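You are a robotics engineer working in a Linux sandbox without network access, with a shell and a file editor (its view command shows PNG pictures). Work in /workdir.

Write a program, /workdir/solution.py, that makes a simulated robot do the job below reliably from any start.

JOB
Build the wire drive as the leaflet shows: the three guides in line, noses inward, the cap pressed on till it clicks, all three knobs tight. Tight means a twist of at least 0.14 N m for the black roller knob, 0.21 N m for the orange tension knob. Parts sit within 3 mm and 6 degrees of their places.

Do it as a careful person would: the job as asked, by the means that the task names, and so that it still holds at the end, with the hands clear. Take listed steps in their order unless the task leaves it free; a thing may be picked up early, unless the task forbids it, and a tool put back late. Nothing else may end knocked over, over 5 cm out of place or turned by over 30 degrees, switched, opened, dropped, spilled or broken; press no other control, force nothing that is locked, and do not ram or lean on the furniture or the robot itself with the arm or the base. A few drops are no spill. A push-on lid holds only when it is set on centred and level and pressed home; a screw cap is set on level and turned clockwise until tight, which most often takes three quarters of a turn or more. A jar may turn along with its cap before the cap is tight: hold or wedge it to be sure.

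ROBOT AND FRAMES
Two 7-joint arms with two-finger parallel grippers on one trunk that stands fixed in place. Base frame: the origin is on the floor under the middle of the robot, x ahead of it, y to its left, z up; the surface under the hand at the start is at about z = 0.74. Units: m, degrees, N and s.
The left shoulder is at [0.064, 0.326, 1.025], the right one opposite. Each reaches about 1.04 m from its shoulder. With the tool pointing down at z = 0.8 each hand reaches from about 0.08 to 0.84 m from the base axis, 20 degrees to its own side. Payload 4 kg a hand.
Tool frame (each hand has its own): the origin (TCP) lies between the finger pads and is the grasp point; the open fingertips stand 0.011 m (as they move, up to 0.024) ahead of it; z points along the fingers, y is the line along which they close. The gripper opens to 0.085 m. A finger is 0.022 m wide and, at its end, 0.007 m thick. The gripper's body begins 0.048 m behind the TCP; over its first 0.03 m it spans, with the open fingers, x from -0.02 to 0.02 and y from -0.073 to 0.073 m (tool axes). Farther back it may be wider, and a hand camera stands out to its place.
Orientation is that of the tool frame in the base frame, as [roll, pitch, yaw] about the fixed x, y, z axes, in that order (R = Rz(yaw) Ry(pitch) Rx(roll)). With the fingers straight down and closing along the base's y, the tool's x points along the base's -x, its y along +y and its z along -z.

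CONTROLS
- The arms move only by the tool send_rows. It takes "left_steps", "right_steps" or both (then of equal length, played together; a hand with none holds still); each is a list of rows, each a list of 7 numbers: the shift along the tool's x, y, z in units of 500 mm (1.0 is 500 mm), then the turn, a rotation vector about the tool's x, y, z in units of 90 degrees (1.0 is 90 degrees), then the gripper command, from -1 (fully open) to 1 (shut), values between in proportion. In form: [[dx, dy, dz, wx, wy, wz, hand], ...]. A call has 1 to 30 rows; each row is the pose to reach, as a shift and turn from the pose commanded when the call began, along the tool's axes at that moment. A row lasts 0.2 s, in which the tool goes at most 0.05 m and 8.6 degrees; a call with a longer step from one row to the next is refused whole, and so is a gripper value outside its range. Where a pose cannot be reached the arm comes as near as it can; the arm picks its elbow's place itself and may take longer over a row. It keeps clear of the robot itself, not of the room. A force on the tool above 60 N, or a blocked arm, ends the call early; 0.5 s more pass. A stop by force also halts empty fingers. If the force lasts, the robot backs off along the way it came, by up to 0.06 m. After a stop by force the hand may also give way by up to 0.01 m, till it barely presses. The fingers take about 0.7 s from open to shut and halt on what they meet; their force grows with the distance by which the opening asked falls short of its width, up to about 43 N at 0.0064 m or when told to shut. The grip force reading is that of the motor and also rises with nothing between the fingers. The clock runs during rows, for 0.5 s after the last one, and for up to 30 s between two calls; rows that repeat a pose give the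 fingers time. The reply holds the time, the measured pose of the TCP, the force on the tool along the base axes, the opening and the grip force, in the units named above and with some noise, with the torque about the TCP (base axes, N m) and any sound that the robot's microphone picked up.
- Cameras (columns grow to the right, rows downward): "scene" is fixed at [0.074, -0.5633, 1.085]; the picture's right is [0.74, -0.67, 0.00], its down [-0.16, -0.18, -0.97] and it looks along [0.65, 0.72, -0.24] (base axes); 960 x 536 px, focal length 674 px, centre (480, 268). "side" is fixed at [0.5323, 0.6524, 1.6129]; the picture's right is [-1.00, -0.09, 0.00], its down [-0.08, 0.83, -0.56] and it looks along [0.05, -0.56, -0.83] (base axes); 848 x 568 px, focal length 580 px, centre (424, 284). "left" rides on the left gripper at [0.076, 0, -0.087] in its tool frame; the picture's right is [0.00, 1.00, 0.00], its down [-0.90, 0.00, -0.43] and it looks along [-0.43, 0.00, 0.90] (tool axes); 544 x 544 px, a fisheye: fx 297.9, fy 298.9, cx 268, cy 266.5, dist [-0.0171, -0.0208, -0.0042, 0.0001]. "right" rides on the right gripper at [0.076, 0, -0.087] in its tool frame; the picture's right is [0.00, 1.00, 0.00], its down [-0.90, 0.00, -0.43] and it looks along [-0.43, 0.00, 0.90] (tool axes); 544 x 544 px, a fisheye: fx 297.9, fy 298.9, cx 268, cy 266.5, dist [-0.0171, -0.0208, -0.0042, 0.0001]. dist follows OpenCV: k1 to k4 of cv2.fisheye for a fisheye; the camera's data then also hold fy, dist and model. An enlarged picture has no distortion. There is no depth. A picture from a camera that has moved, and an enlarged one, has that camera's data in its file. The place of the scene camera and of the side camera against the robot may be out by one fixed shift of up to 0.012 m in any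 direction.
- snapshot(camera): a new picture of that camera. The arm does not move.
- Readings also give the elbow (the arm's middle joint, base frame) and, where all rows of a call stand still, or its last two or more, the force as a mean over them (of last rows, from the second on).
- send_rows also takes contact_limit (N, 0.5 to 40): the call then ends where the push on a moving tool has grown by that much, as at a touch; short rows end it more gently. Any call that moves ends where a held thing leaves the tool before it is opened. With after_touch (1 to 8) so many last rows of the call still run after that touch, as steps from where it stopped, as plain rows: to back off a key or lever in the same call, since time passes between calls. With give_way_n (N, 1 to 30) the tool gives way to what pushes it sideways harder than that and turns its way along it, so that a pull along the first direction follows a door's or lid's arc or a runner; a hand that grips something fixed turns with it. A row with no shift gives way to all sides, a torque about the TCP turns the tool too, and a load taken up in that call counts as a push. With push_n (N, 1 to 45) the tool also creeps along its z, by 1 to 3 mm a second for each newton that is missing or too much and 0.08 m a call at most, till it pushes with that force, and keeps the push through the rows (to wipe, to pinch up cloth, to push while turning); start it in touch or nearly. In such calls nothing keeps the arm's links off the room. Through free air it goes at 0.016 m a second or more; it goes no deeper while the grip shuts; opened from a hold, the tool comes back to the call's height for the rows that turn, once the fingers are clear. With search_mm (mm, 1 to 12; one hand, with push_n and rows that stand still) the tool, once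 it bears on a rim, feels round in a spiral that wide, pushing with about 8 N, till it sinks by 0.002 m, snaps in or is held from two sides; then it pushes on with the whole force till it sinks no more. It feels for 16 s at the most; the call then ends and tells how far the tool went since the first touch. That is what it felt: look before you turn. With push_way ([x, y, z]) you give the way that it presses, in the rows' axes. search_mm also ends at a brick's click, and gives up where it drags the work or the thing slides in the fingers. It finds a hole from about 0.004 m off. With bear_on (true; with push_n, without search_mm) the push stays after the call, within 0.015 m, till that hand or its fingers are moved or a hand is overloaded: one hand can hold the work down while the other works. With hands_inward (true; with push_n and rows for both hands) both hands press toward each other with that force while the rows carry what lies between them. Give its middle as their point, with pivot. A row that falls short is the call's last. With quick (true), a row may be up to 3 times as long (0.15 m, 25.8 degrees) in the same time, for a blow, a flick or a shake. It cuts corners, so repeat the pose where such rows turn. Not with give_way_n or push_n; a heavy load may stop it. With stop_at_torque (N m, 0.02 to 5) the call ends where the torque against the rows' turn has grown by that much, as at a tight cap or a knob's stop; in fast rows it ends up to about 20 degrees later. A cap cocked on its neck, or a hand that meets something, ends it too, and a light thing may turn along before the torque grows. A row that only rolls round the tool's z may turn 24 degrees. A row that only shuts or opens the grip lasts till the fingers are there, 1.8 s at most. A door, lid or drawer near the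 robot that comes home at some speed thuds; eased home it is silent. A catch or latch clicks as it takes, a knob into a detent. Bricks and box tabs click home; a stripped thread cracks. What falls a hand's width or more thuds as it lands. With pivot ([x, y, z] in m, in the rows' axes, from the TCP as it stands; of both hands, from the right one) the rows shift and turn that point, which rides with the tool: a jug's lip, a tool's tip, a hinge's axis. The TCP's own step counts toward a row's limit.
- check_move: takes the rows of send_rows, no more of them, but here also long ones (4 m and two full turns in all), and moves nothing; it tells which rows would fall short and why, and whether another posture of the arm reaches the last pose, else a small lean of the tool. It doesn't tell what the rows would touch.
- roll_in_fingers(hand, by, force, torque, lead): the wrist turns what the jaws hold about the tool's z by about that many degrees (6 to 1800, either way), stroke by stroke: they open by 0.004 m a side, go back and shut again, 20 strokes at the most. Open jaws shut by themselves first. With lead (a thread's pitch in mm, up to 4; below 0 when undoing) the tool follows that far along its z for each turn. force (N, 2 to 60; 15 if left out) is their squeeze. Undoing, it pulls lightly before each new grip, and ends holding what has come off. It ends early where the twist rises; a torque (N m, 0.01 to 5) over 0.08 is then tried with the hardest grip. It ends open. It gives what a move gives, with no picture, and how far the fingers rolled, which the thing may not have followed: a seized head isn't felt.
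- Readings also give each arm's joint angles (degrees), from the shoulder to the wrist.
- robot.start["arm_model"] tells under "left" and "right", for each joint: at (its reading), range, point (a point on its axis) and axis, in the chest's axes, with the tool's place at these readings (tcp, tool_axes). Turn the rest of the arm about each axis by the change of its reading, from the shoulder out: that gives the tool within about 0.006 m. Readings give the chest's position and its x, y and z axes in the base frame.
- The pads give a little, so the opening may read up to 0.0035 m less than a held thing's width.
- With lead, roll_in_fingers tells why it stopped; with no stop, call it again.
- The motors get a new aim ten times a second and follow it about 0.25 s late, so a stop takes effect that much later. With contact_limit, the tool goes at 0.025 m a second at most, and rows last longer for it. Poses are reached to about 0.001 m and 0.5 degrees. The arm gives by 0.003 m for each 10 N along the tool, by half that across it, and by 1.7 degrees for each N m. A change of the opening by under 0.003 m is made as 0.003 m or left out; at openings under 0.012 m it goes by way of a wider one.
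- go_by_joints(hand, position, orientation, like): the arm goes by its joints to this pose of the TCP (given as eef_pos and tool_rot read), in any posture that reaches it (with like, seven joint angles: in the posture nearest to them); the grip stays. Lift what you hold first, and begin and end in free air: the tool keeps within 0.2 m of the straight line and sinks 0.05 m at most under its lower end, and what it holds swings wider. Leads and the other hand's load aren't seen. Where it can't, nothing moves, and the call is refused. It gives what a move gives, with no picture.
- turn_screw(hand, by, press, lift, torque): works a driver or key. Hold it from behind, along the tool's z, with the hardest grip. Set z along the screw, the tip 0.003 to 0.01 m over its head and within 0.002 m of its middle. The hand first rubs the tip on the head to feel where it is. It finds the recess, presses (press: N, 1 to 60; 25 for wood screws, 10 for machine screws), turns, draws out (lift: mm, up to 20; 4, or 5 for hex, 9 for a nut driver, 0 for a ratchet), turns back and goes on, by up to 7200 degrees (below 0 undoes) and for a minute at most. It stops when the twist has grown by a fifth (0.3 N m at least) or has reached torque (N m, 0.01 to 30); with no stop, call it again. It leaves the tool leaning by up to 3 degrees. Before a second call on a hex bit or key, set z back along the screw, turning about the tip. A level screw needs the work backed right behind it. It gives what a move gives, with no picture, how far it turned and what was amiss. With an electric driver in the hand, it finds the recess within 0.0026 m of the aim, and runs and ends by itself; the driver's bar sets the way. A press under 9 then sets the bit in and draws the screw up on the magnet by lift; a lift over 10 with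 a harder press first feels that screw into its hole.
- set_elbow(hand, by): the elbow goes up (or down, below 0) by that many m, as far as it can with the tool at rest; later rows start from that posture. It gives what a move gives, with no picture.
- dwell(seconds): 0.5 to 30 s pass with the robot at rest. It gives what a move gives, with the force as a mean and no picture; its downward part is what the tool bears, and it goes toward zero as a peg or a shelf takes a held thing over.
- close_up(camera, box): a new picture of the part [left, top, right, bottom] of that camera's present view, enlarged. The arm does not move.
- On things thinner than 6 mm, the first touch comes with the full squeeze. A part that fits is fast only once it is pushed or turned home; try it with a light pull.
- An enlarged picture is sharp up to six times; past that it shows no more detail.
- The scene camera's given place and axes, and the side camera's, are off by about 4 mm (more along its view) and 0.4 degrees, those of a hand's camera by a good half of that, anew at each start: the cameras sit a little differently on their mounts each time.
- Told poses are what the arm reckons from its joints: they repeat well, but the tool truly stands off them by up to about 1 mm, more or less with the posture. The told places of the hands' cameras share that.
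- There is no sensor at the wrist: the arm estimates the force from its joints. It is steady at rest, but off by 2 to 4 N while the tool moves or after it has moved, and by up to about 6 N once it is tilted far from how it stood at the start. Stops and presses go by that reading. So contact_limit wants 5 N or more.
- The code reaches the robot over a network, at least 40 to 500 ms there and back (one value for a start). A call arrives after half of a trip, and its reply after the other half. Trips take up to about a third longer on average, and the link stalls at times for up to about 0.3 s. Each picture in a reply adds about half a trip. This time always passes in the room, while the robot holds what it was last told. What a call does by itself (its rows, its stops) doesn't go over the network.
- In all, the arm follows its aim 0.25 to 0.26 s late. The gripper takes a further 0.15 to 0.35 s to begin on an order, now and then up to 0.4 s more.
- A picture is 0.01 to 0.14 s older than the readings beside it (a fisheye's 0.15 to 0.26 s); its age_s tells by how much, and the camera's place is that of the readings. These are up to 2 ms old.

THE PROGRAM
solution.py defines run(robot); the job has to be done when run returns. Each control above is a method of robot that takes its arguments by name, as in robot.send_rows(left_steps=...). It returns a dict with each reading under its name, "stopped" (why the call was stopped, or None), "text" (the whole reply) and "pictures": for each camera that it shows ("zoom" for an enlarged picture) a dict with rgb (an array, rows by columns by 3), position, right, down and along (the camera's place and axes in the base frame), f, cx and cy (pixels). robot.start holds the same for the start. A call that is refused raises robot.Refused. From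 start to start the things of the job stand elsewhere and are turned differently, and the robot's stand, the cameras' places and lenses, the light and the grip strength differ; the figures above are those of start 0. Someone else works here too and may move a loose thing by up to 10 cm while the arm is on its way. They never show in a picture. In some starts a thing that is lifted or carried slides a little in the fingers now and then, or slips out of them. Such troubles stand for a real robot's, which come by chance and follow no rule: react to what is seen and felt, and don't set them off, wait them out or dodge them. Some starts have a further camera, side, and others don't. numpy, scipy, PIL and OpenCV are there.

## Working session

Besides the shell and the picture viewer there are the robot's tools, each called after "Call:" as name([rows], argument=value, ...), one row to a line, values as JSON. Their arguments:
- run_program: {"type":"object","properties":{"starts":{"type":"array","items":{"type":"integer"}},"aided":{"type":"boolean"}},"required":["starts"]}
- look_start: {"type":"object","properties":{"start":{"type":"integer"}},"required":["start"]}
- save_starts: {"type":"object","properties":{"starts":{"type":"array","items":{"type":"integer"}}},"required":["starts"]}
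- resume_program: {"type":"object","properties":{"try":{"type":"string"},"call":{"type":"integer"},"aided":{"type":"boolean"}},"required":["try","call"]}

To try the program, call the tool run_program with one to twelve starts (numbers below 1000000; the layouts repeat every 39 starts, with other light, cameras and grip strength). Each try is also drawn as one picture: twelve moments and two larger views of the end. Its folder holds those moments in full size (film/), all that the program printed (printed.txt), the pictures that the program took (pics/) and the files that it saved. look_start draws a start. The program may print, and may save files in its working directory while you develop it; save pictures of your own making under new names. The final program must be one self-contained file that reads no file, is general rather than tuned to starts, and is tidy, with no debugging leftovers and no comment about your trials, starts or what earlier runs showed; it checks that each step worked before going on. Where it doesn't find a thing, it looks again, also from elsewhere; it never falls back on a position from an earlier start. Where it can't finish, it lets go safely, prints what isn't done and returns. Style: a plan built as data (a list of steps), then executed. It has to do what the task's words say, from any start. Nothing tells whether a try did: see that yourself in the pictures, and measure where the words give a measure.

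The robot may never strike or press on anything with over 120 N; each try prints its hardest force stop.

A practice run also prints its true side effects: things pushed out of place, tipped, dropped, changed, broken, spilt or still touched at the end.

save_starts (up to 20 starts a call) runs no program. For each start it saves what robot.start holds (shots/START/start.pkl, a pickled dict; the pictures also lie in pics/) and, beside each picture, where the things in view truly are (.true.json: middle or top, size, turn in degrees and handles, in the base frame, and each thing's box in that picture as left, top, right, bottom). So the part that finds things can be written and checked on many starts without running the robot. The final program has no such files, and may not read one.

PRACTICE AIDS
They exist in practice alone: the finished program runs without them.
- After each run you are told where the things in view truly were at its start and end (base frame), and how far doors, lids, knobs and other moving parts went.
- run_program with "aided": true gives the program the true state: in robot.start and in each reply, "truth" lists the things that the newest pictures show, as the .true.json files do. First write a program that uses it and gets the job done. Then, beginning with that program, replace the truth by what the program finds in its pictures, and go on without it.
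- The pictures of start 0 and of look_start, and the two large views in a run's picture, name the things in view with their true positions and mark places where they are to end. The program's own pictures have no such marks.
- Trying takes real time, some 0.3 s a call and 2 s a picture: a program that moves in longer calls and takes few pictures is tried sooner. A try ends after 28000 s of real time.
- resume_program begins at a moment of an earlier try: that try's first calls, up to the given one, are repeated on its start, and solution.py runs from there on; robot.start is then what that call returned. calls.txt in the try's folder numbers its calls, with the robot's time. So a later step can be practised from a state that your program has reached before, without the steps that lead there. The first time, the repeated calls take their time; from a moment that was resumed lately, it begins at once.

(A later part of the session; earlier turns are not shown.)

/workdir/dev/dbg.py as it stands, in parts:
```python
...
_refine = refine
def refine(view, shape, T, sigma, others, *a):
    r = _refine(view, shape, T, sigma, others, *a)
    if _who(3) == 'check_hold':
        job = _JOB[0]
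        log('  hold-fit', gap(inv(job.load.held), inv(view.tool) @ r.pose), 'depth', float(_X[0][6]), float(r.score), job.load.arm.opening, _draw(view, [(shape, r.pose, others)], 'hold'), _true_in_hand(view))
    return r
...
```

Call:
run_program(starts=[0,1,2,6,11,12,13,14,15,16,18,19], aided=true)

```text
start 0: the program crashed; ended at 657 s after 353 calls; force stops 0; side effects: none; picture: runs/015_start0/film.png
truly, at the start (base frame, m): wire drive base middle [0.666, -0.014, 0.798], turned -94.0 degrees; brass pinion middle [0.51, 0.032, 0.745], turned -146.0 degrees; white centre guide middle [0.775, 0.318, 0.755], turned 168.0 degrees; black drive gear middle [0.541, 0.387, 0.751], turned 64.0 degrees; grooved feed roller middle [0.693, 0.194, 0.746], turned -167.0 degrees; geared pressure roller middle [0.526, -0.102, 0.751], turned 46.0 degrees; black drive gear middle [0.795, 0.182, 0.751], turned 169.0 degrees; grooved feed roller middle [0.893, 0.295, 0.746], turned 134.0 degrees; geared pressure roller middle [0.84, -0.114, 0.751], turned -112.0 degrees; blue inlet guide middle [0.501, 0.085, 0.756], turned 28.0 degrees; brass outlet guide middle [0.452, 0.139, 0.756], turned 155.0 degrees; red pressure bridge middle [0.603, 0.158, 0.75], turned 50.0 degrees; yellow shaft cap middle [0.728, 0.335, 0.748], turned -28.0 degrees; black roller knob middle [0.558, 0.271, 0.751], turned 37.0 degrees; black roller knob middle [0.695, 0.464, 0.751], turned 161.0 degrees; orange tension knob middle [0.521, -0.233, 0.757], turned -10.0 degrees
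truly, at the end (base frame, m): wire drive base middle [0.666, -0.014, 0.798], turned -94.0 degrees; brass pinion middle [0.628, -0.011, 0.823], turned -145.0 degrees; white centre guide middle [0.664, -0.014, 0.833], turned 88.0 degrees; black drive gear middle [0.647, 0.017, 0.829], turned 32.0 degrees; grooved feed roller middle [0.647, 0.017, 0.834], turned -151.0 degrees; geared pressure roller middle [0.526, -0.102, 0.751], turned 46.0 degrees; black drive gear middle [0.642, -0.043, 0.829], turned 122.0 degrees; grooved feed roller middle [0.642, -0.043, 0.834], turned 40.0 degrees; geared pressure roller middle [0.84, -0.114, 0.751], turned -112.0 degrees; blue inlet guide middle [0.501, 0.085, 0.756], turned 28.0 degrees; brass outlet guide middle [0.452, 0.139, 0.756], turned 155.0 degrees; red pressure bridge middle [0.603, 0.158, 0.75], turned 50.0 degrees; yellow shaft cap middle [0.628, -0.011, 0.836], turned -63.0 degrees; black roller knob middle [0.646, 0.017, 0.852], turned 177.0 degrees; black roller knob middle [0.695, 0.464, 0.751], turned 161.0 degrees; orange tension knob middle [0.521, -0.233, 0.757], turned -10.0 degrees
real 615 cpu 58
Traceback (most recent call last):
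  File "solution.py", line 1509, in run
    _run(_Spy(robot))
    ~~~~^^^^^^^^^^^^^
  File "solution.py", line 1395, in run
    job.persist(name, getattr(job, action), place)
    ~~~~~~~~~~~^^^^^^^^^^^^^^^^^^^^^^^^^^^^^^^^^^^
  File "solution.py", line 1375, in persist
    return action(*arguments)
  File "solution.py", line 1330, in screw
    if stiff and self.holds_fast(arm, place, route.hold, tool):
                 ~~~~~~~~~~~~~~~^^^^^^^^^^^^^^^^^^^^^^^^^^^^^^
  File "solution.py", line 1458, in g
    r = f(self, *a, **k)
  File "solution.py", line 1260, in holds_fast
    fold, before = 360 / place.kind.folds, self.sight_knob(arm, place)
                                           ~~~~~~~~~~~~~~~^^^^^^^^^^^^
  File "solution.py", line 1458, in g
    r = f(self, *a, **k)
  File "solution.py", line 1256, in sight_knob
    return refine(view, kind.shape, pose, (3, 3, 3, 0.01, 0.01, 3), others, depth=0.01).pose
           ~~~~~~^^^^^^^^^^^^^^^^^^^^^^^^^^^^^^^^^^^^^^^^^^^^^^^^^^^^^^^^^^^^^^^^^^^^^^
TypeError: refine() got an unexpected keyword argument 'depth'

start 1: the program crashed; ended at 751 s after 354 calls; force stops 0; side effects: none; picture: runs/015_start1/film.png
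truly, at the start (base frame, m): wire drive base middle [0.59, 0.067, 0.798], turned -9.0 degrees; brass pinion middle [0.434, -0.009, 0.745], turned -13.0 degrees; white centre guide middle [0.51, 0.21, 0.755], turned -89.0 degrees; black drive gear middle [0.458, 0.211, 0.751], turned 54.0 degrees; grooved feed roller middle [0.659, 0.434, 0.746], turned 111.0 degrees; geared pressure roller middle [0.627, -0.061, 0.751], turned 49.0 degrees; black drive gear middle [0.8, 0.476, 0.751], turned -143.0 degrees; grooved feed roller middle [0.482, 0.408, 0.746], turned 145.0 degrees; geared pressure roller middle [0.648, -0.2, 0.751], turned -164.0 degrees; blue inlet guide middle [0.484, -0.089, 0.756], turned 118.0 degrees; brass outlet guide middle [0.533, -0.077, 0.756], turned 122.0 degrees; red pressure bridge middle [0.553, -0.183, 0.75], turned -126.0 degrees; yellow shaft cap middle [0.621, 0.569, 0.748], turned 2.0 degrees; black roller knob middle [0.607, 0.256, 0.751], turned -173.0 degrees; black roller knob middle [0.571, 0.184, 0.751], turned -81.0 degrees; orange tension knob middle [0.424, -0.115, 0.757], turned 6.0 degrees
truly, at the end (base frame, m): wire drive base middle [0.59, 0.067, 0.798], turned -9.0 degrees; brass pinion middle [0.584, 0.029, 0.823], turned -23.0 degrees; white centre guide middle [0.59, 0.065, 0.833], turned -12.0 degrees; black drive gear middle [0.556, 0.05, 0.829], turned 44.0 degrees; grooved feed roller middle [0.556, 0.05, 0.834], turned 91.0 degrees; geared pressure roller middle [0.627, -0.061, 0.751], turned 49.0 degrees; black drive gear middle [0.616, 0.04, 0.829], turned -179.0 degrees; grooved feed roller middle [0.616, 0.041, 0.834], turned 65.0 degrees; geared pressure roller middle [0.648, -0.2, 0.751],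 turned -164.0 degrees; blue inlet guide middle [0.484, -0.089, 0.756], turned 118.0 degrees; brass outlet guide middle [0.533, -0.077, 0.756], turned 122.0 degrees; red pressure bridge middle [0.553, -0.183, 0.75], turned -126.0 degrees; yellow shaft cap middle [0.584, 0.029, 0.837], turned -47.0 degrees; black roller knob middle [0.557, 0.05, 0.852], turned -94.0 degrees; black roller knob middle [0.571, 0.184, 0.751], turned -81.0 degrees; orange tension knob middle [0.424, -0.115, 0.757], turned 6.0 degrees
real 707 cpu 66
Traceback (most recent call last):
  File "solution.py", line 1509, in run
    _run(_Spy(robot))
    ~~~~^^^^^^^^^^^^^
  File "solution.py", line 1395, in run
    job.persist(name, getattr(job, action), place)
    ~~~~~~~~~~~^^^^^^^^^^^^^^^^^^^^^^^^^^^^^^^^^^^
  File "solution.py", line 1375, in persist
    return action(*arguments)
  File "solution.py", line 1330, in screw
    if stiff and self.holds_fast(arm, place, route.hold, tool):
                 ~~~~~~~~~~~~~~~^^^^^^^^^^^^^^^^^^^^^^^^^^^^^^
  File "solution.py", line 1458, in g
    r = f(self, *a, **k)
  File "solution.py", line 1260, in holds_fast
    fold, before = 360 / place.kind.folds, self.sight_knob(arm, place)
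                                           ~~~~~~~~~~~~~~~^^^^^^^^^^^^
  File "solution.py", line 1458, in g
    r = f(self, *a, **k)
  File "solution.py", line 1256, in sight_knob
    return refine(view, kind.shape, pose, (3, 3, 3, 0.01, 0.01, 3), others, depth=0.01).pose
           ~~~~~~^^^^^^^^^^^^^^^^^^^^^^^^^^^^^^^^^^^^^^^^^^^^^^^^^^^^^^^^^^^^^^^^^^^^^^
TypeError: refine() got an unexpected keyword argument 'depth'

start 2: the program crashed; ended at 623 s after 354 calls; force stops 0; side effects: none; picture: runs/015_start2/film.png
truly, at the start (base frame, m): wire drive base middle [0.594, 0.091, 0.798], turned 77.0 degrees; brass pinion middle [0.571, 0.241, 0.745], turned 169.0 degrees; white centre guide middle [0.416, 0.127, 0.755], turned 93.0 degrees; black drive gear middle [0.418, 0.493, 0.751], turned 57.0 degrees; grooved feed roller middle [0.454, 0.408, 0.746], turned -130.0 degrees; geared pressure roller middle [0.605, -0.259, 0.751], turned -75.0 degrees; black drive gear middle [0.545, 0.4, 0.751], turned 53.0 degrees; grooved feed roller middle [0.748, 0.181, 0.746], turned 101.0 degrees; geared pressure roller middle [0.608, -0.074, 0.751], turned 143.0 degrees; blue inlet guide middle [0.603, -0.187, 0.756], turned -68.0 degrees; brass outlet guide middle [0.808, -0.189, 0.756], turned -28.0 degrees; red pressure bridge middle [0.424, 0.047, 0.75], turned -20.0 degrees; yellow shaft cap middle [0.416, 0.266, 0.748], turned -135.0 degrees; black roller knob middle [0.5, 0.479, 0.751], turned 80.0 degrees; black roller knob middle [0.718, 0.53, 0.751], turned 170.0 degrees; orange tension knob middle [0.71, -0.106, 0.757], turned -153.0 degrees
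truly, at the end (base frame, m): wire drive base middle [0.594, 0.091, 0.798], turned 77.0 degrees; brass pinion middle [0.631, 0.083, 0.823], turned 154.0 degrees; white centre guide middle [0.596, 0.09, 0.833], turned 75.0 degrees; black drive gear middle [0.608, 0.057, 0.829], turned 3.0 degrees; grooved feed roller middle [0.608, 0.056, 0.834], turned -157.0 degrees; geared pressure roller middle [0.605, -0.259, 0.751], turned -75.0 degrees; black drive gear middle [0.622, 0.115, 0.829], turned 24.0 degrees; grooved feed roller middle [0.621, 0.115, 0.834], turned 87.0 degrees; geared pressure roller middle [0.608, -0.074, 0.751], turned 143.0 degrees; blue inlet guide middle [0.603, -0.187, 0.756], turned -68.0 degrees; brass outlet guide middle [0.808, -0.189, 0.756], turned -28.0 degrees; red pressure bridge middle [0.424, 0.047, 0.75], turned -20.0 degrees; yellow shaft cap middle [0.631, 0.082, 0.836], turned -149.0 degrees; black roller knob middle [0.609, 0.057, 0.852], turned -145.0 degrees; black roller knob middle [0.718, 0.53, 0.751], turned 170.0 degrees; orange tension knob middle [0.71, -0.106, 0.757], turned -153.0 degrees
real 696 cpu 77
Traceback (most recent call last):
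  File "solution.py", line 1509, in run
    _run(_Spy(robot))
    ~~~~^^^^^^^^^^^^^
  File "solution.py", line 1395, in run
    job.persist(name, getattr(job, action), place)
    ~~~~~~~~~~~^^^^^^^^^^^^^^^^^^^^^^^^^^^^^^^^^^^
  File "solution.py", line 1375, in persist
    return action(*arguments)
  File "solution.py", line 1330, in screw
    if stiff and self.holds_fast(arm, place, route.hold, tool):
                 ~~~~~~~~~~~~~~~^^^^^^^^^^^^^^^^^^^^^^^^^^^^^^
  File "solution.py", line 1458, in g
    r = f(self, *a, **k)
  File "solution.py", line 1260, in holds_fast
    fold, before = 360 / place.kind.folds, self.sight_knob(arm, place)
                                           ~~~~~~~~~~~~~~~^^^^^^^^^^^^
  File "solution.py", line 1458, in g
    r = f(self, *a, **k)
  File "solution.py", line 1256, in sight_knob
    return refine(view, kind.shape, pose, (3, 3, 3, 0.01, 0.01, 3), others, depth=0.01).pose
           ~~~~~~^^^^^^^^^^^^^^^^^^^^^^^^^^^^^^^^^^^^^^^^^^^^^^^^^^^^^^^^^^^^^^^^^^^^^^
TypeError: refine() got an unexpected keyword argument 'depth'

start 6: the program crashed; ended at 624 s after 354 calls; force stops 0; side effects: none; picture: runs/015_start6/film.png
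truly, at the start (base frame, m): wire drive base middle [0.645, 0.135, 0.798], turned 13.0 degrees; brass pinion middle [0.433, 0.382, 0.745], turned 2.0 degrees; white centre guide middle [0.688, 0.532, 0.755], turned 43.0 degrees; black drive gear middle [0.677, 0.428, 0.751], turned -125.0 degrees; grooved feed roller middle [0.516, 0.47, 0.746], turned -134.0 degrees; geared pressure roller middle [0.39, 0.049, 0.751], turned -95.0 degrees; black drive gear middle [0.455, 0.276, 0.751], turned -106.0 degrees; grooved feed roller middle [0.742, 0.603, 0.746], turned 81.0 degrees; geared pressure roller middle [0.547, -0.157, 0.751], turned -165.0 degrees; blue inlet guide middle [0.465, -0.089, 0.756], turned 64.0 degrees; brass outlet guide middle [0.529, -0.236, 0.756], turned 113.0 degrees; red pressure bridge middle [0.385, 0.175, 0.75], turned 4.0 degrees; yellow shaft cap middle [0.563, 0.336, 0.748], turned 95.0 degrees; black roller knob middle [0.636, 0.362, 0.751], turned -168.0 degrees; black roller knob middle [0.637, 0.271, 0.751], turned -138.0 degrees; orange tension knob middle [0.392, -0.09, 0.757], turned 158.0 degrees
truly, at the end (base frame, m): wire drive base middle [0.645, 0.135, 0.798], turned 13.0 degrees; brass pinion middle [0.654, 0.097, 0.823], turned -39.0 degrees; white centre guide middle [0.646, 0.132, 0.833], turned 11.0 degrees; black drive gear middle [0.679, 0.119, 0.829], turned -149.0 degrees; grooved feed roller middle [0.621, 0.106, 0.834], turned -162.0 degrees; geared pressure roller middle [0.39, 0.049, 0.751], turned -95.0 degrees; black drive gear middle [0.621, 0.106, 0.829], turned -122.0 degrees; grooved feed roller middle [0.68, 0.119, 0.834], turned -85.0 degrees; geared pressure roller middle [0.547, -0.157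, 0.751], turned -165.0 degrees; blue inlet guide middle [0.465, -0.089, 0.756], turned 64.0 degrees; brass outlet guide middle [0.529, -0.236, 0.756], turned 113.0 degrees; red pressure bridge middle [0.385, 0.175, 0.75], turned 4.0 degrees; yellow shaft cap middle [0.654, 0.097, 0.837], turned 77.0 degrees; black roller knob middle [0.621, 0.106, 0.852], turned -117.0 degrees; black roller knob middle [0.637, 0.271, 0.751], turned -138.0 degrees; orange tension knob middle [0.392, -0.09, 0.757], turned 158.0 degrees
real 701 cpu 73
Traceback (most recent call last):
  File "solution.py", line 1509, in run
    _run(_Spy(robot))
    ~~~~^^^^^^^^^^^^^
  File "solution.py", line 1395, in run
    job.persist(name, getattr(job, action), place)
    ~~~~~~~~~~~^^^^^^^^^^^^^^^^^^^^^^^^^^^^^^^^^^^
  File "solution.py", line 1375, in persist
    return action(*arguments)
  File "solution.py", line 1330, in screw
    if stiff and self.holds_fast(arm, place, route.hold, tool):
                 ~~~~~~~~~~~~~~~^^^^^^^^^^^^^^^^^^^^^^^^^^^^^^
  File "solution.py", line 1458, in g
    r = f(self, *a, **k)
  File "solution.py", line 1260, in holds_fast
    fold, before = 360 / place.kind.folds, self.sight_knob(arm, place)
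                                           ~~~~~~~~~~~~~~~^^^^^^^^^^^^
  File "solution.py", line 1458, in g
    r = f(self, *a, **k)
  File "solution.py", line 1256, in sight_knob
    return refine(view, kind.shape, pose, (3, 3, 3, 0.01, 0.01, 3), others, depth=0.01).pose
           ~~~~~~^^^^^^^^^^^^^^^^^^^^^^^^^^^^^^^^^^^^^^^^^^^^^^^^^^^^^^^^^^^^^^^^^^^^^^
TypeError: refine() got an unexpected keyword argument 'depth'

start 11: the program crashed; ended at 601 s after 323 calls; force stops 0; side effects: none; picture: runs/015_start11/film.png
truly, at the start (base frame, m): wire drive base middle [0.593, 0.047, 0.798], turned -81.0 degrees; brass pinion middle [0.443, 0.025, 0.745], turned -93.0 degrees; white centre guide middle [0.608, 0.5, 0.755], turned 133.0 degrees; black drive gear middle [0.471, -0.037, 0.751], turned -2.0 degrees; grooved feed roller middle [0.464, 0.279, 0.746], turned -4.0 degrees; geared pressure roller middle [0.743, -0.305, 0.751], turned 104.0 degrees; black drive gear middle [0.683, 0.519, 0.751], turned 137.0 degrees; grooved feed roller middle [0.527, 0.338, 0.746], turned -89.0 degrees; geared pressure roller middle [0.439, -0.125, 0.751], turned 78.0 degrees; blue inlet guide middle [0.636, -0.303, 0.756], turned 62.0 degrees; brass outlet guide middle [0.703, -0.064, 0.756], turned 86.0 degrees; red pressure bridge middle [0.64, -0.162, 0.75], turned -104.0 degrees; yellow shaft cap middle [0.575, 0.379, 0.748], turned -79.0 degrees; black roller knob middle [0.464, 0.206, 0.751], turned -28.0 degrees; black roller knob middle [0.699, 0.303, 0.751], turned 89.0 degrees; orange tension knob middle [0.457, -0.327, 0.757], turned -138.0 degrees
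truly, at the end (base frame, m): wire drive base middle [0.593, 0.047, 0.798], turned -81.0 degrees; brass pinion middle [0.555, 0.041, 0.823], turned -55.0 degrees; white centre guide middle [0.591, 0.046, 0.833], turned 96.0 degrees; black drive gear middle [0.575, 0.014, 0.829], turned 44.0 degrees; grooved feed roller middle [0.576, 0.014, 0.834], turned -65.0 degrees; geared pressure roller middle [0.743, -0.305, 0.751], turned 104.0 degrees; black drive gear middle [0.566, 0.073, 0.829], turned 89.0 degrees; grooved feed roller middle [0.567, 0.072, 0.834], turned -90.0 degrees; geared pressure roller middle [0.439, -0.125, 0.751], turned 78.0 degrees; blue inlet guide middle [0.636, -0.303, 0.756], turned 62.0 degrees; brass outlet guide middle [0.703, -0.064, 0.756], turned 86.0 degrees; red pressure bridge middle [0.64, -0.162, 0.75], turned -104.0 degrees; yellow shaft cap middle [0.555, 0.041, 0.836], turned -109.0 degrees; black roller knob middle [0.464, 0.206, 0.751], turned -28.0 degrees; black roller knob middle [0.566, 0.073, 0.852], turned -126.0 degrees; orange tension knob middle [0.457, -0.327, 0.757], turned -138.0 degrees
real 671 cpu 72
Traceback (most recent call last):
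  File "solution.py", line 1509, in run
    _run(_Spy(robot))
    ~~~~^^^^^^^^^^^^^
  File "solution.py", line 1395, in run
    job.persist(name, getattr(job, action), place)
    ~~~~~~~~~~~^^^^^^^^^^^^^^^^^^^^^^^^^^^^^^^^^^^
  File "solution.py", line 1375, in persist
    return action(*arguments)
  File "solution.py", line 1330, in screw
    if stiff and self.holds_fast(arm, place, route.hold, tool):
                 ~~~~~~~~~~~~~~~^^^^^^^^^^^^^^^^^^^^^^^^^^^^^^
  File "solution.py", line 1458, in g
    r = f(self, *a, **k)
  File "solution.py", line 1260, in holds_fast
    fold, before = 360 / place.kind.folds, self.sight_knob(arm, place)
                                           ~~~~~~~~~~~~~~~^^^^^^^^^^^^
  File "solution.py", line 1458, in g
    r = f(self, *a, **k)
  File "solution.py", line 1256, in sight_knob
    return refine(view, kind.shape, pose, (3, 3, 3, 0.01, 0.01, 3), others, depth=0.01).pose
           ~~~~~~^^^^^^^^^^^^^^^^^^^^^^^^^^^^^^^^^^^^^^^^^^^^^^^^^^^^^^^^^^^^^^^^^^^^^^
TypeError: refine() got an unexpected keyword argument 'depth'

start 12: the program crashed; ended at 647 s after 357 calls; force stops 0; side effects: none; picture: runs/015_start12/film.png
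truly, at the start (base frame, m): wire drive base middle [0.426, -0.069, 0.798], turned -11.0 degrees; brass pinion middle [0.473, 0.372, 0.745], turned -24.0 degrees; white centre guide middle [0.334, 0.355, 0.755], turned 54.0 degrees; black drive gear middle [0.442, 0.134, 0.751], turned 41.0 degrees; grooved feed roller middle [0.339, 0.116, 0.746], turned 132.0 degrees; geared pressure roller middle [0.52, -0.224, 0.751], turned 149.0 degrees; black drive gear middle [0.619, 0.173, 0.751], turned 26.0 degrees; grooved feed roller middle [0.763, 0.278, 0.746], turned 29.0 degrees; geared pressure roller middle [0.625, -0.138, 0.751], turned 80.0 degrees; blue inlet guide middle [0.336, -0.25, 0.756], turned -147.0 degrees; brass outlet guide middle [0.648, -0.269, 0.756], turned 0.0 degrees; red pressure bridge middle [0.647, -0.012, 0.75], turned 92.0 degrees; yellow shaft cap middle [0.607, 0.265, 0.748], turned -85.0 degrees; black roller knob middle [0.529, 0.227, 0.751], turned -168.0 degrees; black roller knob middle [0.447, 0.073, 0.751], turned 56.0 degrees; orange tension knob middle [0.626, -0.332, 0.757], turned -141.0 degrees
truly, at the end (base frame, m): wire drive base middle [0.426, -0.069, 0.798], turned -11.0 degrees; brass pinion middle [0.419, -0.108, 0.823], turned -89.0 degrees; white centre guide middle [0.426, -0.072, 0.833], turned -11.0 degrees; black drive gear middle [0.451, -0.097, 0.829], turned 25.0 degrees; grooved feed roller middle [0.392, -0.086, 0.834], turned 151.0 degrees; geared pressure roller middle [0.52, -0.224, 0.751], turned 149.0 degrees; black drive gear middle [0.392, -0.086, 0.829], turned 7.0 degrees; grooved feed roller middle [0.451, -0.098, 0.834], turned -62.0 degrees; geared pressure roller middle [0.625,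 -0.138, 0.751], turned 80.0 degrees; blue inlet guide middle [0.336, -0.25, 0.756], turned -147.0 degrees; brass outlet guide middle [0.648, -0.269, 0.756], turned 0.0 degrees; red pressure bridge middle [0.647, -0.012, 0.75], turned 92.0 degrees; yellow shaft cap middle [0.419, -0.107, 0.836], turned -126.0 degrees; black roller knob middle [0.393, -0.086, 0.852], turned -101.0 degrees; black roller knob middle [0.447, 0.073, 0.751], turned 56.0 degrees; orange tension knob middle [0.626, -0.332, 0.757], turned -141.0 degrees
real 677 cpu 69
Traceback (most recent call last):
  File "solution.py", line 1509, in run
    _run(_Spy(robot))
    ~~~~^^^^^^^^^^^^^
  File "solution.py", line 1395, in run
    job.persist(name, getattr(job, action), place)
    ~~~~~~~~~~~^^^^^^^^^^^^^^^^^^^^^^^^^^^^^^^^^^^
  File "solution.py", line 1375, in persist
    return action(*arguments)
  File "solution.py", line 1330, in screw
    if stiff and self.holds_fast(arm, place, route.hold, tool):
                 ~~~~~~~~~~~~~~~^^^^^^^^^^^^^^^^^^^^^^^^^^^^^^
  File "solution.py", line 1458, in g
    r = f(self, *a, **k)
  File "solution.py", line 1260, in holds_fast
    fold, before = 360 / place.kind.folds, self.sight_knob(arm, place)
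                                           ~~~~~~~~~~~~~~~^^^^^^^^^^^^
  File "solution.py", line 1458, in g
    r = f(self, *a, **k)
  File "solution.py", line 1256, in sight_knob
    return refine(view, kind.shape, pose, (3, 3, 3, 0.01, 0.01, 3), others, depth=0.01).pose
           ~~~~~~^^^^^^^^^^^^^^^^^^^^^^^^^^^^^^^^^^^^^^^^^^^^^^^^^^^^^^^^^^^^^^^^^^^^^^
TypeError: refine() got an unexpected keyword argument 'depth'

start 13: the program ran to its end; ended at 661 s after 348 calls; force stops 0; side effects: none; picture: runs/015_start13/film.png
truly, at the start (base frame, m): wire drive base middle [0.677, -0.164, 0.798], turned 85.0 degrees; brass pinion middle [0.664, 0.327, 0.745], turned 161.0 degrees; white centre guide middle [0.628, -0.031, 0.755], turned -140.0 degrees; black drive gear middle [0.633, 0.495, 0.751], turned 67.0 degrees; grooved feed roller middle [0.782, 0.189, 0.746], turned 139.0 degrees; geared pressure roller middle [0.788, -0.16, 0.751], turned 90.0 degrees; black drive gear middle [0.741, 0.42, 0.751], turned 110.0 degrees; grooved feed roller middle [0.713, 0.12, 0.746], turned 80.0 degrees; geared pressure roller middle [0.608, -0.388, 0.751], turned -114.0 degrees; blue inlet guide middle [0.71, 0.015, 0.756], turned -162.0 degrees; brass outlet guide middle [0.494, 0.159, 0.756], turned -28.0 degrees; red pressure bridge middle [0.509, 0.024, 0.75], turned 140.0 degrees; yellow shaft cap middle [0.679, 0.394, 0.748], turned -141.0 degrees; black roller knob middle [0.538, 0.108, 0.751], turned 25.0 degrees; black roller knob middle [0.731, 0.271, 0.751], turned 88.0 degrees; orange tension knob middle [0.518, -0.081, 0.757], turned 97.0 degrees
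truly, at the end (base frame, m): wire drive base middle [0.677, -0.164, 0.798], turned 85.0 degrees; brass pinion middle [0.649, -0.159, 0.823], turned -77.0 degrees; white centre guide middle [0.628, -0.031, 0.755], turned -140.0 degrees; black drive gear middle [0.633, 0.495, 0.751], turned 67.0 degrees; grooved feed roller middle [0.782, 0.189, 0.746], turned 139.0 degrees; geared pressure roller middle [0.788, -0.16, 0.751], turned 90.0 degrees; black drive gear middle [0.741, 0.42, 0.751], turned 110.0 degrees; grooved feed roller middle [0.713, 0.12, 0.746], turned 80.0 degrees; geared pressure roller middle [0.608, -0.388, 0.751], turned -114.0 degrees; blue inlet guide middle [0.71, 0.015, 0.756], turned -162.0 degrees; brass outlet guide middle [0.494, 0.159, 0.756], turned -28.0 degrees; red pressure bridge middle [0.509, 0.024, 0.75], turned 140.0 degrees; yellow shaft cap middle [0.679, 0.394, 0.748], turned -141.0 degrees; black roller knob middle [0.538, 0.108, 0.751], turned 25.0 degrees; black roller knob middle [0.731, 0.271, 0.751], turned 88.0 degrees; orange tension knob middle [0.518, -0.081, 0.757], turned 97.0 degrees
[135] seat the brass pinion: the right hand was stopped in row 8 (right hand): the held thing left the tool; the commanded pose is now the measured one
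[342] Stopped: it is not to be seen.
[348] Not done: seat the brass pinion, seat the white centre guide, seat the yellow shaft cap, press the yellow shaft cap, seat the black drive gear, seat the black drive gear, seat the grooved feed roller, seat the grooved feed roller, seat the black roller knob, screw the black roller knob, seat the black roller knob, screw the black roller knob, seat the geared pressure roller, seat the geared pressure roller, seat the blue inlet guide, seat the brass outlet guide, align the white centre guide, seat the red pressure bridge, seat the orange tension knob, screw the orange tension knob.
real 742 cpu 217

start 14: the program crashed; ended at 653 s after 337 calls; force stops 0; side effects: none; picture: runs/015_start14/film.png
truly, at the start (base frame, m): wire drive base middle [0.572, 0.1, 0.798], turned -90.0 degrees; brass pinion middle [0.35, 0.115, 0.745], turned 69.0 degrees; white centre guide middle [0.663, 0.43, 0.755], turned -29.0 degrees; black drive gear middle [0.459, 0.192, 0.751], turned -34.0 degrees; grooved feed roller middle [0.491, 0.316, 0.746], turned -32.0 degrees; geared pressure roller middle [0.546, -0.069, 0.751], turned -170.0 degrees; black drive gear middle [0.424, 0.534, 0.751], turned 16.0 degrees; grooved feed roller middle [0.726, 0.034, 0.746], turned 149.0 degrees; geared pressure roller middle [0.435, 0.001, 0.751], turned -70.0 degrees; blue inlet guide middle [0.473, -0.175, 0.756], turned 139.0 degrees; brass outlet guide middle [0.454, -0.345, 0.756], turned -121.0 degrees; red pressure bridge middle [0.674, -0.056, 0.75], turned -98.0 degrees; yellow shaft cap middle [0.437, 0.123, 0.748], turned 84.0 degrees; black roller knob middle [0.461, 0.381, 0.751], turned -81.0 degrees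; black roller knob middle [0.698, 0.14, 0.751], turned 73.0 degrees; orange tension knob middle [0.598, -0.23, 0.757], turned 124.0 degrees
truly, at the end (base frame, m): wire drive base middle [0.572, 0.1, 0.798], turned -90.0 degrees; brass pinion middle [0.534, 0.1, 0.823], turned 77.0 degrees; white centre guide middle [0.57, 0.1, 0.833], turned -88.0 degrees; black drive gear middle [0.55, 0.071, 0.829], turned -72.0 degrees; grooved feed roller middle [0.55, 0.13, 0.834], turned -52.0 degrees; geared pressure roller middle [0.546, -0.069, 0.751], turned -170.0 degrees; black drive gear middle [0.55, 0.13, 0.829], turned 0.0 degrees; grooved feed roller middle [0.55, 0.071, 0.834], turned -92.0 degrees; geared pressure roller middle [0.435, 0.001, 0.751], turned -70.0 degrees; blue inlet guide middle [0.473, -0.175, 0.756], turned 139.0 degrees; brass outlet guide middle [0.454, -0.345, 0.756], turned -121.0 degrees; red pressure bridge middle [0.674, -0.056, 0.75], turned -98.0 degrees; yellow shaft cap middle [0.534, 0.1, 0.837], turned 84.0 degrees; black roller knob middle [0.55, 0.13, 0.852], turned -135.0 degrees; black roller knob middle [0.698, 0.14, 0.751], turned 73.0 degrees; orange tension knob middle [0.598, -0.23, 0.757], turned 124.0 degrees
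real 639 cpu 59
Traceback (most recent call last):
  File "solution.py", line 1509, in run
    _run(_Spy(robot))
    ~~~~^^^^^^^^^^^^^
  File "solution.py", line 1395, in run
    job.persist(name, getattr(job, action), place)
    ~~~~~~~~~~~^^^^^^^^^^^^^^^^^^^^^^^^^^^^^^^^^^^
  File "solution.py", line 1375, in persist
    return action(*arguments)
  File "solution.py", line 1330, in screw
    if stiff and self.holds_fast(arm, place, route.hold, tool):
                 ~~~~~~~~~~~~~~~^^^^^^^^^^^^^^^^^^^^^^^^^^^^^^
  File "solution.py", line 1458, in g
    r = f(self, *a, **k)
  File "solution.py", line 1260, in holds_fast
    fold, before = 360 / place.kind.folds, self.sight_knob(arm, place)
                                           ~~~~~~~~~~~~~~~^^^^^^^^^^^^
  File "solution.py", line 1458, in g
    r = f(self, *a, **k)
  File "solution.py", line 1256, in sight_knob
    return refine(view, kind.shape, pose, (3, 3, 3, 0.01, 0.01, 3), others, depth=0.01).pose
           ~~~~~~^^^^^^^^^^^^^^^^^^^^^^^^^^^^^^^^^^^^^^^^^^^^^^^^^^^^^^^^^^^^^^^^^^^^^^
TypeError: refine() got an unexpected keyword argument 'depth'

start 15: the program crashed; ended at 761 s after 345 calls; force stops 0; side effects: none; picture: runs/015_start15/film.png
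truly, at the start (base frame, m): wire drive base middle [0.529, -0.006, 0.798], turned -89.0 degrees; brass pinion middle [0.68, 0.09, 0.745], turned 89.0 degrees; white centre guide middle [0.334, 0.348, 0.755], turned 51.0 degrees; black drive gear middle [0.523, 0.148, 0.751], turned 97.0 degrees; grooved feed roller middle [0.634, 0.195, 0.746], turned 44.0 degrees; geared pressure roller middle [0.673, -0.315, 0.751], turned -28.0 degrees; black drive gear middle [0.366, -0.047, 0.751], turned -7.0 degrees; grooved feed roller middle [0.404, 0.291, 0.746], turned -112.0 degrees; geared pressure roller middle [0.568, -0.198, 0.751], turned -112.0 degrees; blue inlet guide middle [0.337, -0.148, 0.756], turned -165.0 degrees; brass outlet guide middle [0.394, 0.016, 0.756], turned -79.0 degrees; red pressure bridge middle [0.674, 0.011, 0.75], turned 82.0 degrees; yellow shaft cap middle [0.374, -0.099, 0.748], turned -103.0 degrees; black roller knob middle [0.628, 0.296, 0.751], turned 127.0 degrees; black roller knob middle [0.528, 0.227, 0.751], turned 12.0 degrees; orange tension knob middle [0.704, -0.251, 0.757], turned 121.0 degrees
truly, at the end (base frame, m): wire drive base middle [0.529, -0.006, 0.798], turned -89.0 degrees; brass pinion middle [0.491, -0.006, 0.823], turned 40.0 degrees; white centre guide middle [0.527, -0.005, 0.833], turned 90.0 degrees; black drive gear middle [0.506, 0.024, 0.829], turned 82.0 degrees; grooved feed roller middle [0.506, 0.023, 0.834], turned -135.0 degrees; geared pressure roller middle [0.673, -0.315, 0.751], turned -28.0 degrees; black drive gear middle [0.507, -0.036, 0.829], turned 29.0 degrees; grooved feed roller middle [0.508, -0.037, 0.834], turned 179.0 degrees; geared pressure roller middle [0.568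, -0.198, 0.751], turned -112.0 degrees; blue inlet guide middle [0.337, -0.148, 0.756], turned -165.0 degrees; brass outlet guide middle [0.394, 0.016, 0.756], turned -79.0 degrees; red pressure bridge middle [0.674, 0.011, 0.75], turned 82.0 degrees; yellow shaft cap middle [0.491, -0.007, 0.836], turned -92.0 degrees; black roller knob middle [0.506, 0.024, 0.852], turned -89.0 degrees; black roller knob middle [0.528, 0.227, 0.751], turned 12.0 degrees; orange tension knob middle [0.704, -0.251, 0.757], turned 121.0 degrees
real 661 cpu 61
Traceback (most recent call last):
  File "solution.py", line 1509, in run
    _run(_Spy(robot))
    ~~~~^^^^^^^^^^^^^
  File "solution.py", line 1395, in run
    job.persist(name, getattr(job, action), place)
    ~~~~~~~~~~~^^^^^^^^^^^^^^^^^^^^^^^^^^^^^^^^^^^
  File "solution.py", line 1375, in persist
    return action(*arguments)
  File "solution.py", line 1330, in screw
    if stiff and self.holds_fast(arm, place, route.hold, tool):
                 ~~~~~~~~~~~~~~~^^^^^^^^^^^^^^^^^^^^^^^^^^^^^^
  File "solution.py", line 1458, in g
    r = f(self, *a, **k)
  File "solution.py", line 1260, in holds_fast
    fold, before = 360 / place.kind.folds, self.sight_knob(arm, place)
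                                           ~~~~~~~~~~~~~~~^^^^^^^^^^^^
  File "solution.py", line 1458, in g
    r = f(self, *a, **k)
  File "solution.py", line 1256, in sight_knob
    return refine(view, kind.shape, pose, (3, 3, 3, 0.01, 0.01, 3), others, depth=0.01).pose
           ~~~~~~^^^^^^^^^^^^^^^^^^^^^^^^^^^^^^^^^^^^^^^^^^^^^^^^^^^^^^^^^^^^^^^^^^^^^^
TypeError: refine() got an unexpected keyword argument 'depth'

start 16: the program crashed; ended at 681 s after 374 calls; force stops 0; side effects: none; picture: runs/015_start16/film.png
truly, at the start (base frame, m): wire drive base middle [0.551, 0.126, 0.798], turned 120.0 degrees; brass pinion middle [0.446, 0.585, 0.745], turned 100.0 degrees; white centre guide middle [0.422, 0.367, 0.755], turned -10.0 degrees; black drive gear middle [0.433, 0.449, 0.751], turned -152.0 degrees; grooved feed roller middle [0.77, 0.253, 0.746], turned -152.0 degrees; geared pressure roller middle [0.379, -0.074, 0.751], turned 166.0 degrees; black drive gear middle [0.528, 0.408, 0.751], turned -43.0 degrees; grooved feed roller middle [0.694, 0.559, 0.746], turned -142.0 degrees; geared pressure roller middle [0.571, -0.259, 0.751], turned 121.0 degrees; blue inlet guide middle [0.506, -0.059, 0.756], turned -45.0 degrees; brass outlet guide middle [0.383, 0.158, 0.756], turned 28.0 degrees; red pressure bridge middle [0.441, -0.323, 0.75], turned 95.0 degrees; yellow shaft cap middle [0.414, 0.01, 0.748], turned -47.0 degrees; black roller knob middle [0.611, 0.348, 0.751], turned 20.0 degrees; black roller knob middle [0.483, 0.327, 0.751], turned 177.0 degrees; orange tension knob middle [0.37, -0.183, 0.757], turned -18.0 degrees
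truly, at the end (base frame, m): wire drive base middle [0.551, 0.126, 0.798], turned 120.0 degrees; brass pinion middle [0.584, 0.145, 0.823], turned 55.0 degrees; white centre guide middle [0.554, 0.127, 0.833], turned -58.0 degrees; black drive gear middle [0.556, 0.164, 0.829], turned 174.0 degrees; grooved feed roller middle [0.556, 0.165, 0.834], turned 116.0 degrees; geared pressure roller middle [0.379, -0.074, 0.751], turned 166.0 degrees; black drive gear middle [0.586, 0.112, 0.829], turned -114.0 degrees; grooved feed roller middle [0.586, 0.112, 0.834], turned 179.0 degrees; geared pressure roller middle [0.571, -0.259, 0.751], turned 121.0 degrees; blue inlet guide middle [0.506, -0.059, 0.756], turned -45.0 degrees; brass outlet guide middle [0.383, 0.158, 0.756], turned 28.0 degrees; red pressure bridge middle [0.441, -0.323, 0.75], turned 95.0 degrees; yellow shaft cap middle [0.585, 0.146, 0.836], turned -31.0 degrees; black roller knob middle [0.611, 0.348, 0.751], turned 20.0 degrees; black roller knob middle [0.586, 0.112, 0.852], turned -55.0 degrees; orange tension knob middle [0.37, -0.183, 0.757], turned -18.0 degrees
[194] seat the black drive gear: the left hand was stopped in row 4 (left hand): the held thing left the tool; the commanded pose is now the measured one
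[288] seat the grooved feed roller: the fingers did not close on it as they should
real 712 cpu 83
Traceback (most recent call last):
  File "solution.py", line 1509, in run
    _run(_Spy(robot))
    ~~~~^^^^^^^^^^^^^
  File "solution.py", line 1395, in run
    job.persist(name, getattr(job, action), place)
    ~~~~~~~~~~~^^^^^^^^^^^^^^^^^^^^^^^^^^^^^^^^^^^
  File "solution.py", line 1375, in persist
    return action(*arguments)
  File "solution.py", line 1330, in screw
    if stiff and self.holds_fast(arm, place, route.hold, tool):
                 ~~~~~~~~~~~~~~~^^^^^^^^^^^^^^^^^^^^^^^^^^^^^^
  File "solution.py", line 1458, in g
    r = f(self, *a, **k)
  File "solution.py", line 1260, in holds_fast
    fold, before = 360 / place.kind.folds, self.sight_knob(arm, place)
                                           ~~~~~~~~~~~~~~~^^^^^^^^^^^^
  File "solution.py", line 1458, in g
    r = f(self, *a, **k)
  File "solution.py", line 1256, in sight_knob
    return refine(view, kind.shape, pose, (3, 3, 3, 0.01, 0.01, 3), others, depth=0.01).pose
           ~~~~~~^^^^^^^^^^^^^^^^^^^^^^^^^^^^^^^^^^^^^^^^^^^^^^^^^^^^^^^^^^^^^^^^^^^^^^
TypeError: refine() got an unexpected keyword argument 'depth'

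start 18: the program crashed; ended at 634 s after 321 calls; force stops 0; side effects: none; picture: runs/015_start18/film.png
truly, at the start (base frame, m): wire drive base middle [0.588, 0.05, 0.798], turned -152.0 degrees; brass pinion middle [0.516, 0.484, 0.745], turned 119.0 degrees; white centre guide middle [0.59, 0.415, 0.755], turned 4.0 degrees; black drive gear middle [0.595, 0.521, 0.751], turned 39.0 degrees; grooved feed roller middle [0.643, 0.328, 0.746], turned -50.0 degrees; geared pressure roller middle [0.434, 0.145, 0.751], turned -91.0 degrees; black drive gear middle [0.779, 0.078, 0.751], turned -3.0 degrees; grooved feed roller middle [0.565, 0.311, 0.746], turned -76.0 degrees; geared pressure roller middle [0.546, -0.13, 0.751], turned 122.0 degrees; blue inlet guide middle [0.778, -0.278, 0.756], turned -173.0 degrees; brass outlet guide middle [0.682, -0.171, 0.756], turned 1.0 degrees; red pressure bridge middle [0.763, -0.143, 0.75], turned 104.0 degrees; yellow shaft cap middle [0.632, 0.191, 0.748], turned 25.0 degrees; black roller knob middle [0.565, 0.374, 0.751], turned -18.0 degrees; black roller knob middle [0.536, 0.43, 0.751], turned 103.0 degrees; orange tension knob middle [0.468, -0.122, 0.757], turned -95.0 degrees
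truly, at the end (base frame, m): wire drive base middle [0.588, 0.05, 0.798], turned -152.0 degrees; brass pinion middle [0.57, 0.083, 0.823], turned 41.0 degrees; white centre guide middle [0.586, 0.052, 0.833], turned 28.0 degrees; black drive gear middle [0.603, 0.084, 0.829], turned -25.0 degrees; grooved feed roller middle [0.603, 0.083, 0.834], turned -42.0 degrees; geared pressure roller middle [0.434, 0.145, 0.751], turned -91.0 degrees; black drive gear middle [0.551, 0.055, 0.829], turned 19.0 degrees; grooved feed roller middle [0.55, 0.055, 0.834], turned -138.0 degrees; geared pressure roller middle [0.546, -0.13, 0.751], turned 122.0 degrees; blue inlet guide middle [0.778, -0.278, 0.756], turned -173.0 degrees; brass outlet guide middle [0.682, -0.171, 0.756], turned 1.0 degrees; red pressure bridge middle [0.763, -0.143, 0.75], turned 104.0 degrees; yellow shaft cap middle [0.569, 0.084, 0.836], turned 3.0 degrees; black roller knob middle [0.603, 0.084, 0.852], turned -19.0 degrees; black roller knob middle [0.536, 0.43, 0.751], turned 103.0 degrees; orange tension knob middle [0.468, -0.122, 0.757], turned -95.0 degrees
real 610 cpu 59
Traceback (most recent call last):
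  File "solution.py", line 1509, in run
    _run(_Spy(robot))
    ~~~~^^^^^^^^^^^^^
  File "solution.py", line 1395, in run
    job.persist(name, getattr(job, action), place)
    ~~~~~~~~~~~^^^^^^^^^^^^^^^^^^^^^^^^^^^^^^^^^^^
  File "solution.py", line 1375, in persist
    return action(*arguments)
  File "solution.py", line 1330, in screw
    if stiff and self.holds_fast(arm, place, route.hold, tool):
                 ~~~~~~~~~~~~~~~^^^^^^^^^^^^^^^^^^^^^^^^^^^^^^
  File "solution.py", line 1458, in g
    r = f(self, *a, **k)
  File "solution.py", line 1260, in holds_fast
    fold, before = 360 / place.kind.folds, self.sight_knob(arm, place)
                                           ~~~~~~~~~~~~~~~^^^^^^^^^^^^
  File "solution.py", line 1458, in g
    r = f(self, *a, **k)
  File "solution.py", line 1256, in sight_knob
    return refine(view, kind.shape, pose, (3, 3, 3, 0.01, 0.01, 3), others, depth=0.01).pose
           ~~~~~~^^^^^^^^^^^^^^^^^^^^^^^^^^^^^^^^^^^^^^^^^^^^^^^^^^^^^^^^^^^^^^^^^^^^^^
TypeError: refine() got an unexpected keyword argument 'depth'

start 19: the program crashed; ended at 679 s after 360 calls; force stops 0; side effects: none; picture: runs/015_start19/film.png
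truly, at the start (base frame, m): wire drive base middle [0.624, 0.187, 0.798], turned -9.0 degrees; brass pinion middle [0.599, 0.341, 0.745], turned -89.0 degrees; white centre guide middle [0.785, 0.238, 0.755], turned 56.0 degrees; black drive gear middle [0.474, 0.268, 0.751], turned 121.0 degrees; grooved feed roller middle [0.715, 0.567, 0.746], turned -57.0 degrees; geared pressure roller middle [0.412, -0.111, 0.751], turned 96.0 degrees; black drive gear middle [0.539, 0.381, 0.751], turned -24.0 degrees; grooved feed roller middle [0.674, 0.36, 0.746], turned -116.0 degrees; geared pressure roller middle [0.607, 0.056, 0.751], turned -52.0 degrees; blue inlet guide middle [0.595, -0.296, 0.756], turned -124.0 degrees; brass outlet guide middle [0.729, -0.183, 0.756], turned -132.0 degrees; red pressure bridge middle [0.537, -0.066, 0.75], turned 56.0 degrees; yellow shaft cap middle [0.472, 0.068, 0.748], turned -173.0 degrees; black roller knob middle [0.509, 0.454, 0.751], turned -7.0 degrees; black roller knob middle [0.65, 0.542, 0.751], turned 83.0 degrees; orange tension knob middle [0.497, -0.366, 0.757], turned -119.0 degrees
truly, at the end (base frame, m): wire drive base middle [0.624, 0.187, 0.798], turned -9.0 degrees; brass pinion middle [0.617, 0.149, 0.823], turned -125.0 degrees; white centre guide middle [0.624, 0.184, 0.833], turned -10.0 degrees; black drive gear middle [0.649, 0.16, 0.829], turned 117.0 degrees; grooved feed roller middle [0.649, 0.16, 0.834], turned -136.0 degrees; geared pressure roller middle [0.412, -0.111, 0.751], turned 96.0 degrees; black drive gear middle [0.59, 0.17, 0.829], turned -45.0 degrees; grooved feed roller middle [0.591, 0.17, 0.834], turned -116.0 degrees; geared pressure roller middle [0.607, 0.056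, 0.751], turned -52.0 degrees; blue inlet guide middle [0.595, -0.296, 0.756], turned -124.0 degrees; brass outlet guide middle [0.729, -0.183, 0.756], turned -132.0 degrees; red pressure bridge middle [0.537, -0.066, 0.75], turned 56.0 degrees; yellow shaft cap middle [0.618, 0.149, 0.836], turned -153.0 degrees; black roller knob middle [0.509, 0.454, 0.751], turned -7.0 degrees; black roller knob middle [0.591, 0.17, 0.852], turned 126.0 degrees; orange tension knob middle [0.497, -0.366, 0.757], turned -119.0 degrees
[190] seat the black drive gear: it is not where it was
real 733 cpu 85
Traceback (most recent call last):
  File "solution.py", line 1509, in run
    _run(_Spy(robot))
    ~~~~^^^^^^^^^^^^^
  File "solution.py", line 1395, in run
    job.persist(name, getattr(job, action), place)
    ~~~~~~~~~~~^^^^^^^^^^^^^^^^^^^^^^^^^^^^^^^^^^^
  File "solution.py", line 1375, in persist
    return action(*arguments)
  File "solution.py", line 1330, in screw
    if stiff and self.holds_fast(arm, place, route.hold, tool):
                 ~~~~~~~~~~~~~~~^^^^^^^^^^^^^^^^^^^^^^^^^^^^^^
  File "solution.py", line 1458, in g
    r = f(self, *a, **k)
  File "solution.py", line 1260, in holds_fast
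    fold, before = 360 / place.kind.folds, self.sight_knob(arm, place)
                                           ~~~~~~~~~~~~~~~^^^^^^^^^^^^
  File "solution.py", line 1458, in g
    r = f(self, *a, **k)
  File "solution.py", line 1256, in sight_knob
    return refine(view, kind.shape, pose, (3, 3, 3, 0.01, 0.01, 3), others, depth=0.01).pose
           ~~~~~~^^^^^^^^^^^^^^^^^^^^^^^^^^^^^^^^^^^^^^^^^^^^^^^^^^^^^^^^^^^^^^^^^^^^^^
TypeError: refine() got an unexpected keyword argument 'depth'
```

```bash
cd /workdir && sed -i 's/^def refine(view, shape, T, sigma, others, \*a):/def refine(view, shape, T, sigma, others, *a, **k):/; s/r = _refine(view, shape, T, sigma, others, \*a)/r = _refine(view, shape, T, sigma, others, *a, **k)/' dev/dbg.py && for n in 0 1 6 14; do grep -A3 "REACH yellow" runs/015_start$n/log.txt | cut -c1-200; done; grep -c snap runs/015_start*/log.txt | tr '\n' ' '; grep -h "check_seat white" runs/015_start*/log.txt | cut -c1-110; grep -E "LOST|FELL|TAKE|SET" runs/015_start13/log.txt | cut -c1-170
```

```text
[171 252s] REACH yellow shaft cap left 0 0.0
[174 257s]   move {'contact_limit': 8} [-0.01 -0.67  3.57  0.2  -0.01  0.04] [-2.2  0.3  6.1] 
[175 260s]   call send_rows heard snap None {} [629.  -11.7 867.4] [34.  57.6  8.8 46.1 -7.4 76.2 66.6] [-8.8  5.  32.2]
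[176 262s] TAKE black drive gear [541.39 392.  ] 0.04 left 0 Grip(heading=0, width=22, low=12.5, high=21) rolls -59.88 -57.09
[188 335s] REACH yellow shaft cap left 0 0.0
[193 344s]   call send_rows heard snap stopped in row 9 (left hand): the force on the tool changed by as much as was asked; the commanded pose now lies on the row's line, as far along as the tool got 
[193 344s]   move {'contact_limit': 8} [-0.34 -0.55  4.46  0.19 -0.04 -0.09] [-1.  -0.4  0.2] stopped in row 9 (left hand): the force on the tool changed 
[194 347s]   call send_rows heard None None {} [582.8  27.9 869. ] [ 23.5  49.4 -13.8  64.9  11.6  66.6 -27.7] [-11.4   5.2  31.7]
[190 265s] REACH yellow shaft cap left 0 0.0
[193 269s]   move {'contact_limit': 8} [ 0.5  -0.14  3.97  0.16 -0.26  0.05] [-3.2  3.5  5.8] 
[194 272s]   call send_rows heard None None {} [653.9  96.5 868.8] [ 31.5  54.4  25.2  55.7 -21.1  73.3 -22.9] [-12.2   6.8  31.7]
[195 273s] TAKE black drive gear [456.22 273.89] 0.02 left 0 Grip(heading=0, width=22, low=12.5, high=21) rolls 36.94 34.53
[173 270s] REACH yellow shaft cap left 0 0.0
[178 277s]   move {'contact_limit': 8} [ 0.51 -0.17  4.97  0.05  0.14  0.12] [1.  1.7 1.4] stopped in row 10 (left hand): the force on the tool changed
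[179 280s]   call send_rows heard None None {} [534.2  99.3 869.4] [ 18.3  39.6 -12.4  84.6   9.2  56.3 116.6] [-7.9  6.7 30.9]
[180 281s] TAKE black drive gear [423.42 533.89] 0.22 left 0 Grip(heading=0, width=22, low=12.5, high=21) rolls -120.59 -85.46
runs/015_start0/log.txt:1 runs/015_start1/log.txt:1 runs/015_start11/log.txt:1 runs/015_start12/log.txt:1 runs/015_start13/log.txt:0 runs/015_start14/log.txt:1 runs/015_start15/log.txt:1 runs/015_start16/log.txt:1 runs/015_start18/log.txt:1 runs/015_start19/log.txt:1 runs/015_start2/log.txt:1 runs/015_start6/log.txt:1 [140 218s]   check_seat white centre guide 0.86 123 [-0.27 -0.12 -0.   -0.   -0.    1.76] depth -0.01 v0140_ch
[154 287s]   check_seat white centre guide 0.8 123 [ 0.53 -0.21 -0.    0.    0.   -1.8 ] depth 1.42 v0154_chec
[146 218s]   check_seat white centre guide 0.84 123 [ 0.55 -0.25 -0.    0.    0.   -2.27] depth 0.83 v0146_che
[154 242s]   check_seat white centre guide 0.78 123 [ 0.19 -0.92 -0.   -0.    0.    1.09] depth 1.04 v0154_che
[138 229s]   check_seat white centre guide 0.87 123 [-0.42 -0.03 -0.    0.   -0.    2.04] depth 1.13 v0138_che
[158 294s]   check_seat white centre guide 0.82 123 [-0.14  0.02 -0.   -0.    0.   -1.  ] depth 0.59 v0158_che
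[147 229s]   check_seat white centre guide 0.8 123 [-0.13 -0.38 -0.    0.    0.    2.32] depth 0.78 v0147_chec
[139 232s]   check_seat white centre guide 0.83 123 [ 0.12 -0.12 -0.    0.    0.    0.19] depth 1.11 v0139_che
[148 248s]   check_seat white centre guide 0.76 125 [ 0.25 -0.57 -0.   -0.    0.   -0.43] depth 0.9 v0148_chec
[160 233s]   check_seat white centre guide 0.82 123 [-0.19 -0.2  -0.    0.    0.   -1.41] depth 1.16 v0160_che
[158 233s]   check_seat white centre guide 0.78 123 [-0.2  -0.23 -0.    0.   -0.   -1.51] depth 0.83 v0158_che
[99 193s] TAKE brass pinion [667.61 331.  ] 0.77 left 0 Grip(heading=0, width=27, low=2.5, high=10) rolls -109.25 43.42
[113 213s] SET DOWN [ 490.   -150.    766.17]
[119 228s] TAKE brass pinion [ 490.71 -150.63] 1.75 right 0 Grip(heading=0, width=27, low=2.5, high=10) rolls 10.82 -18.71
[135 257s] LOST brass pinion [ 491.4 -150.6  905.4] 8 base [ 679.18 -164.04]
[143 266s] FELL [('brass pinion', array([ 649., -159.,  823.]), 180)]
[147 273s] FELL [('brass pinion', array([ 649., -159.,  823.]), 180)]
```

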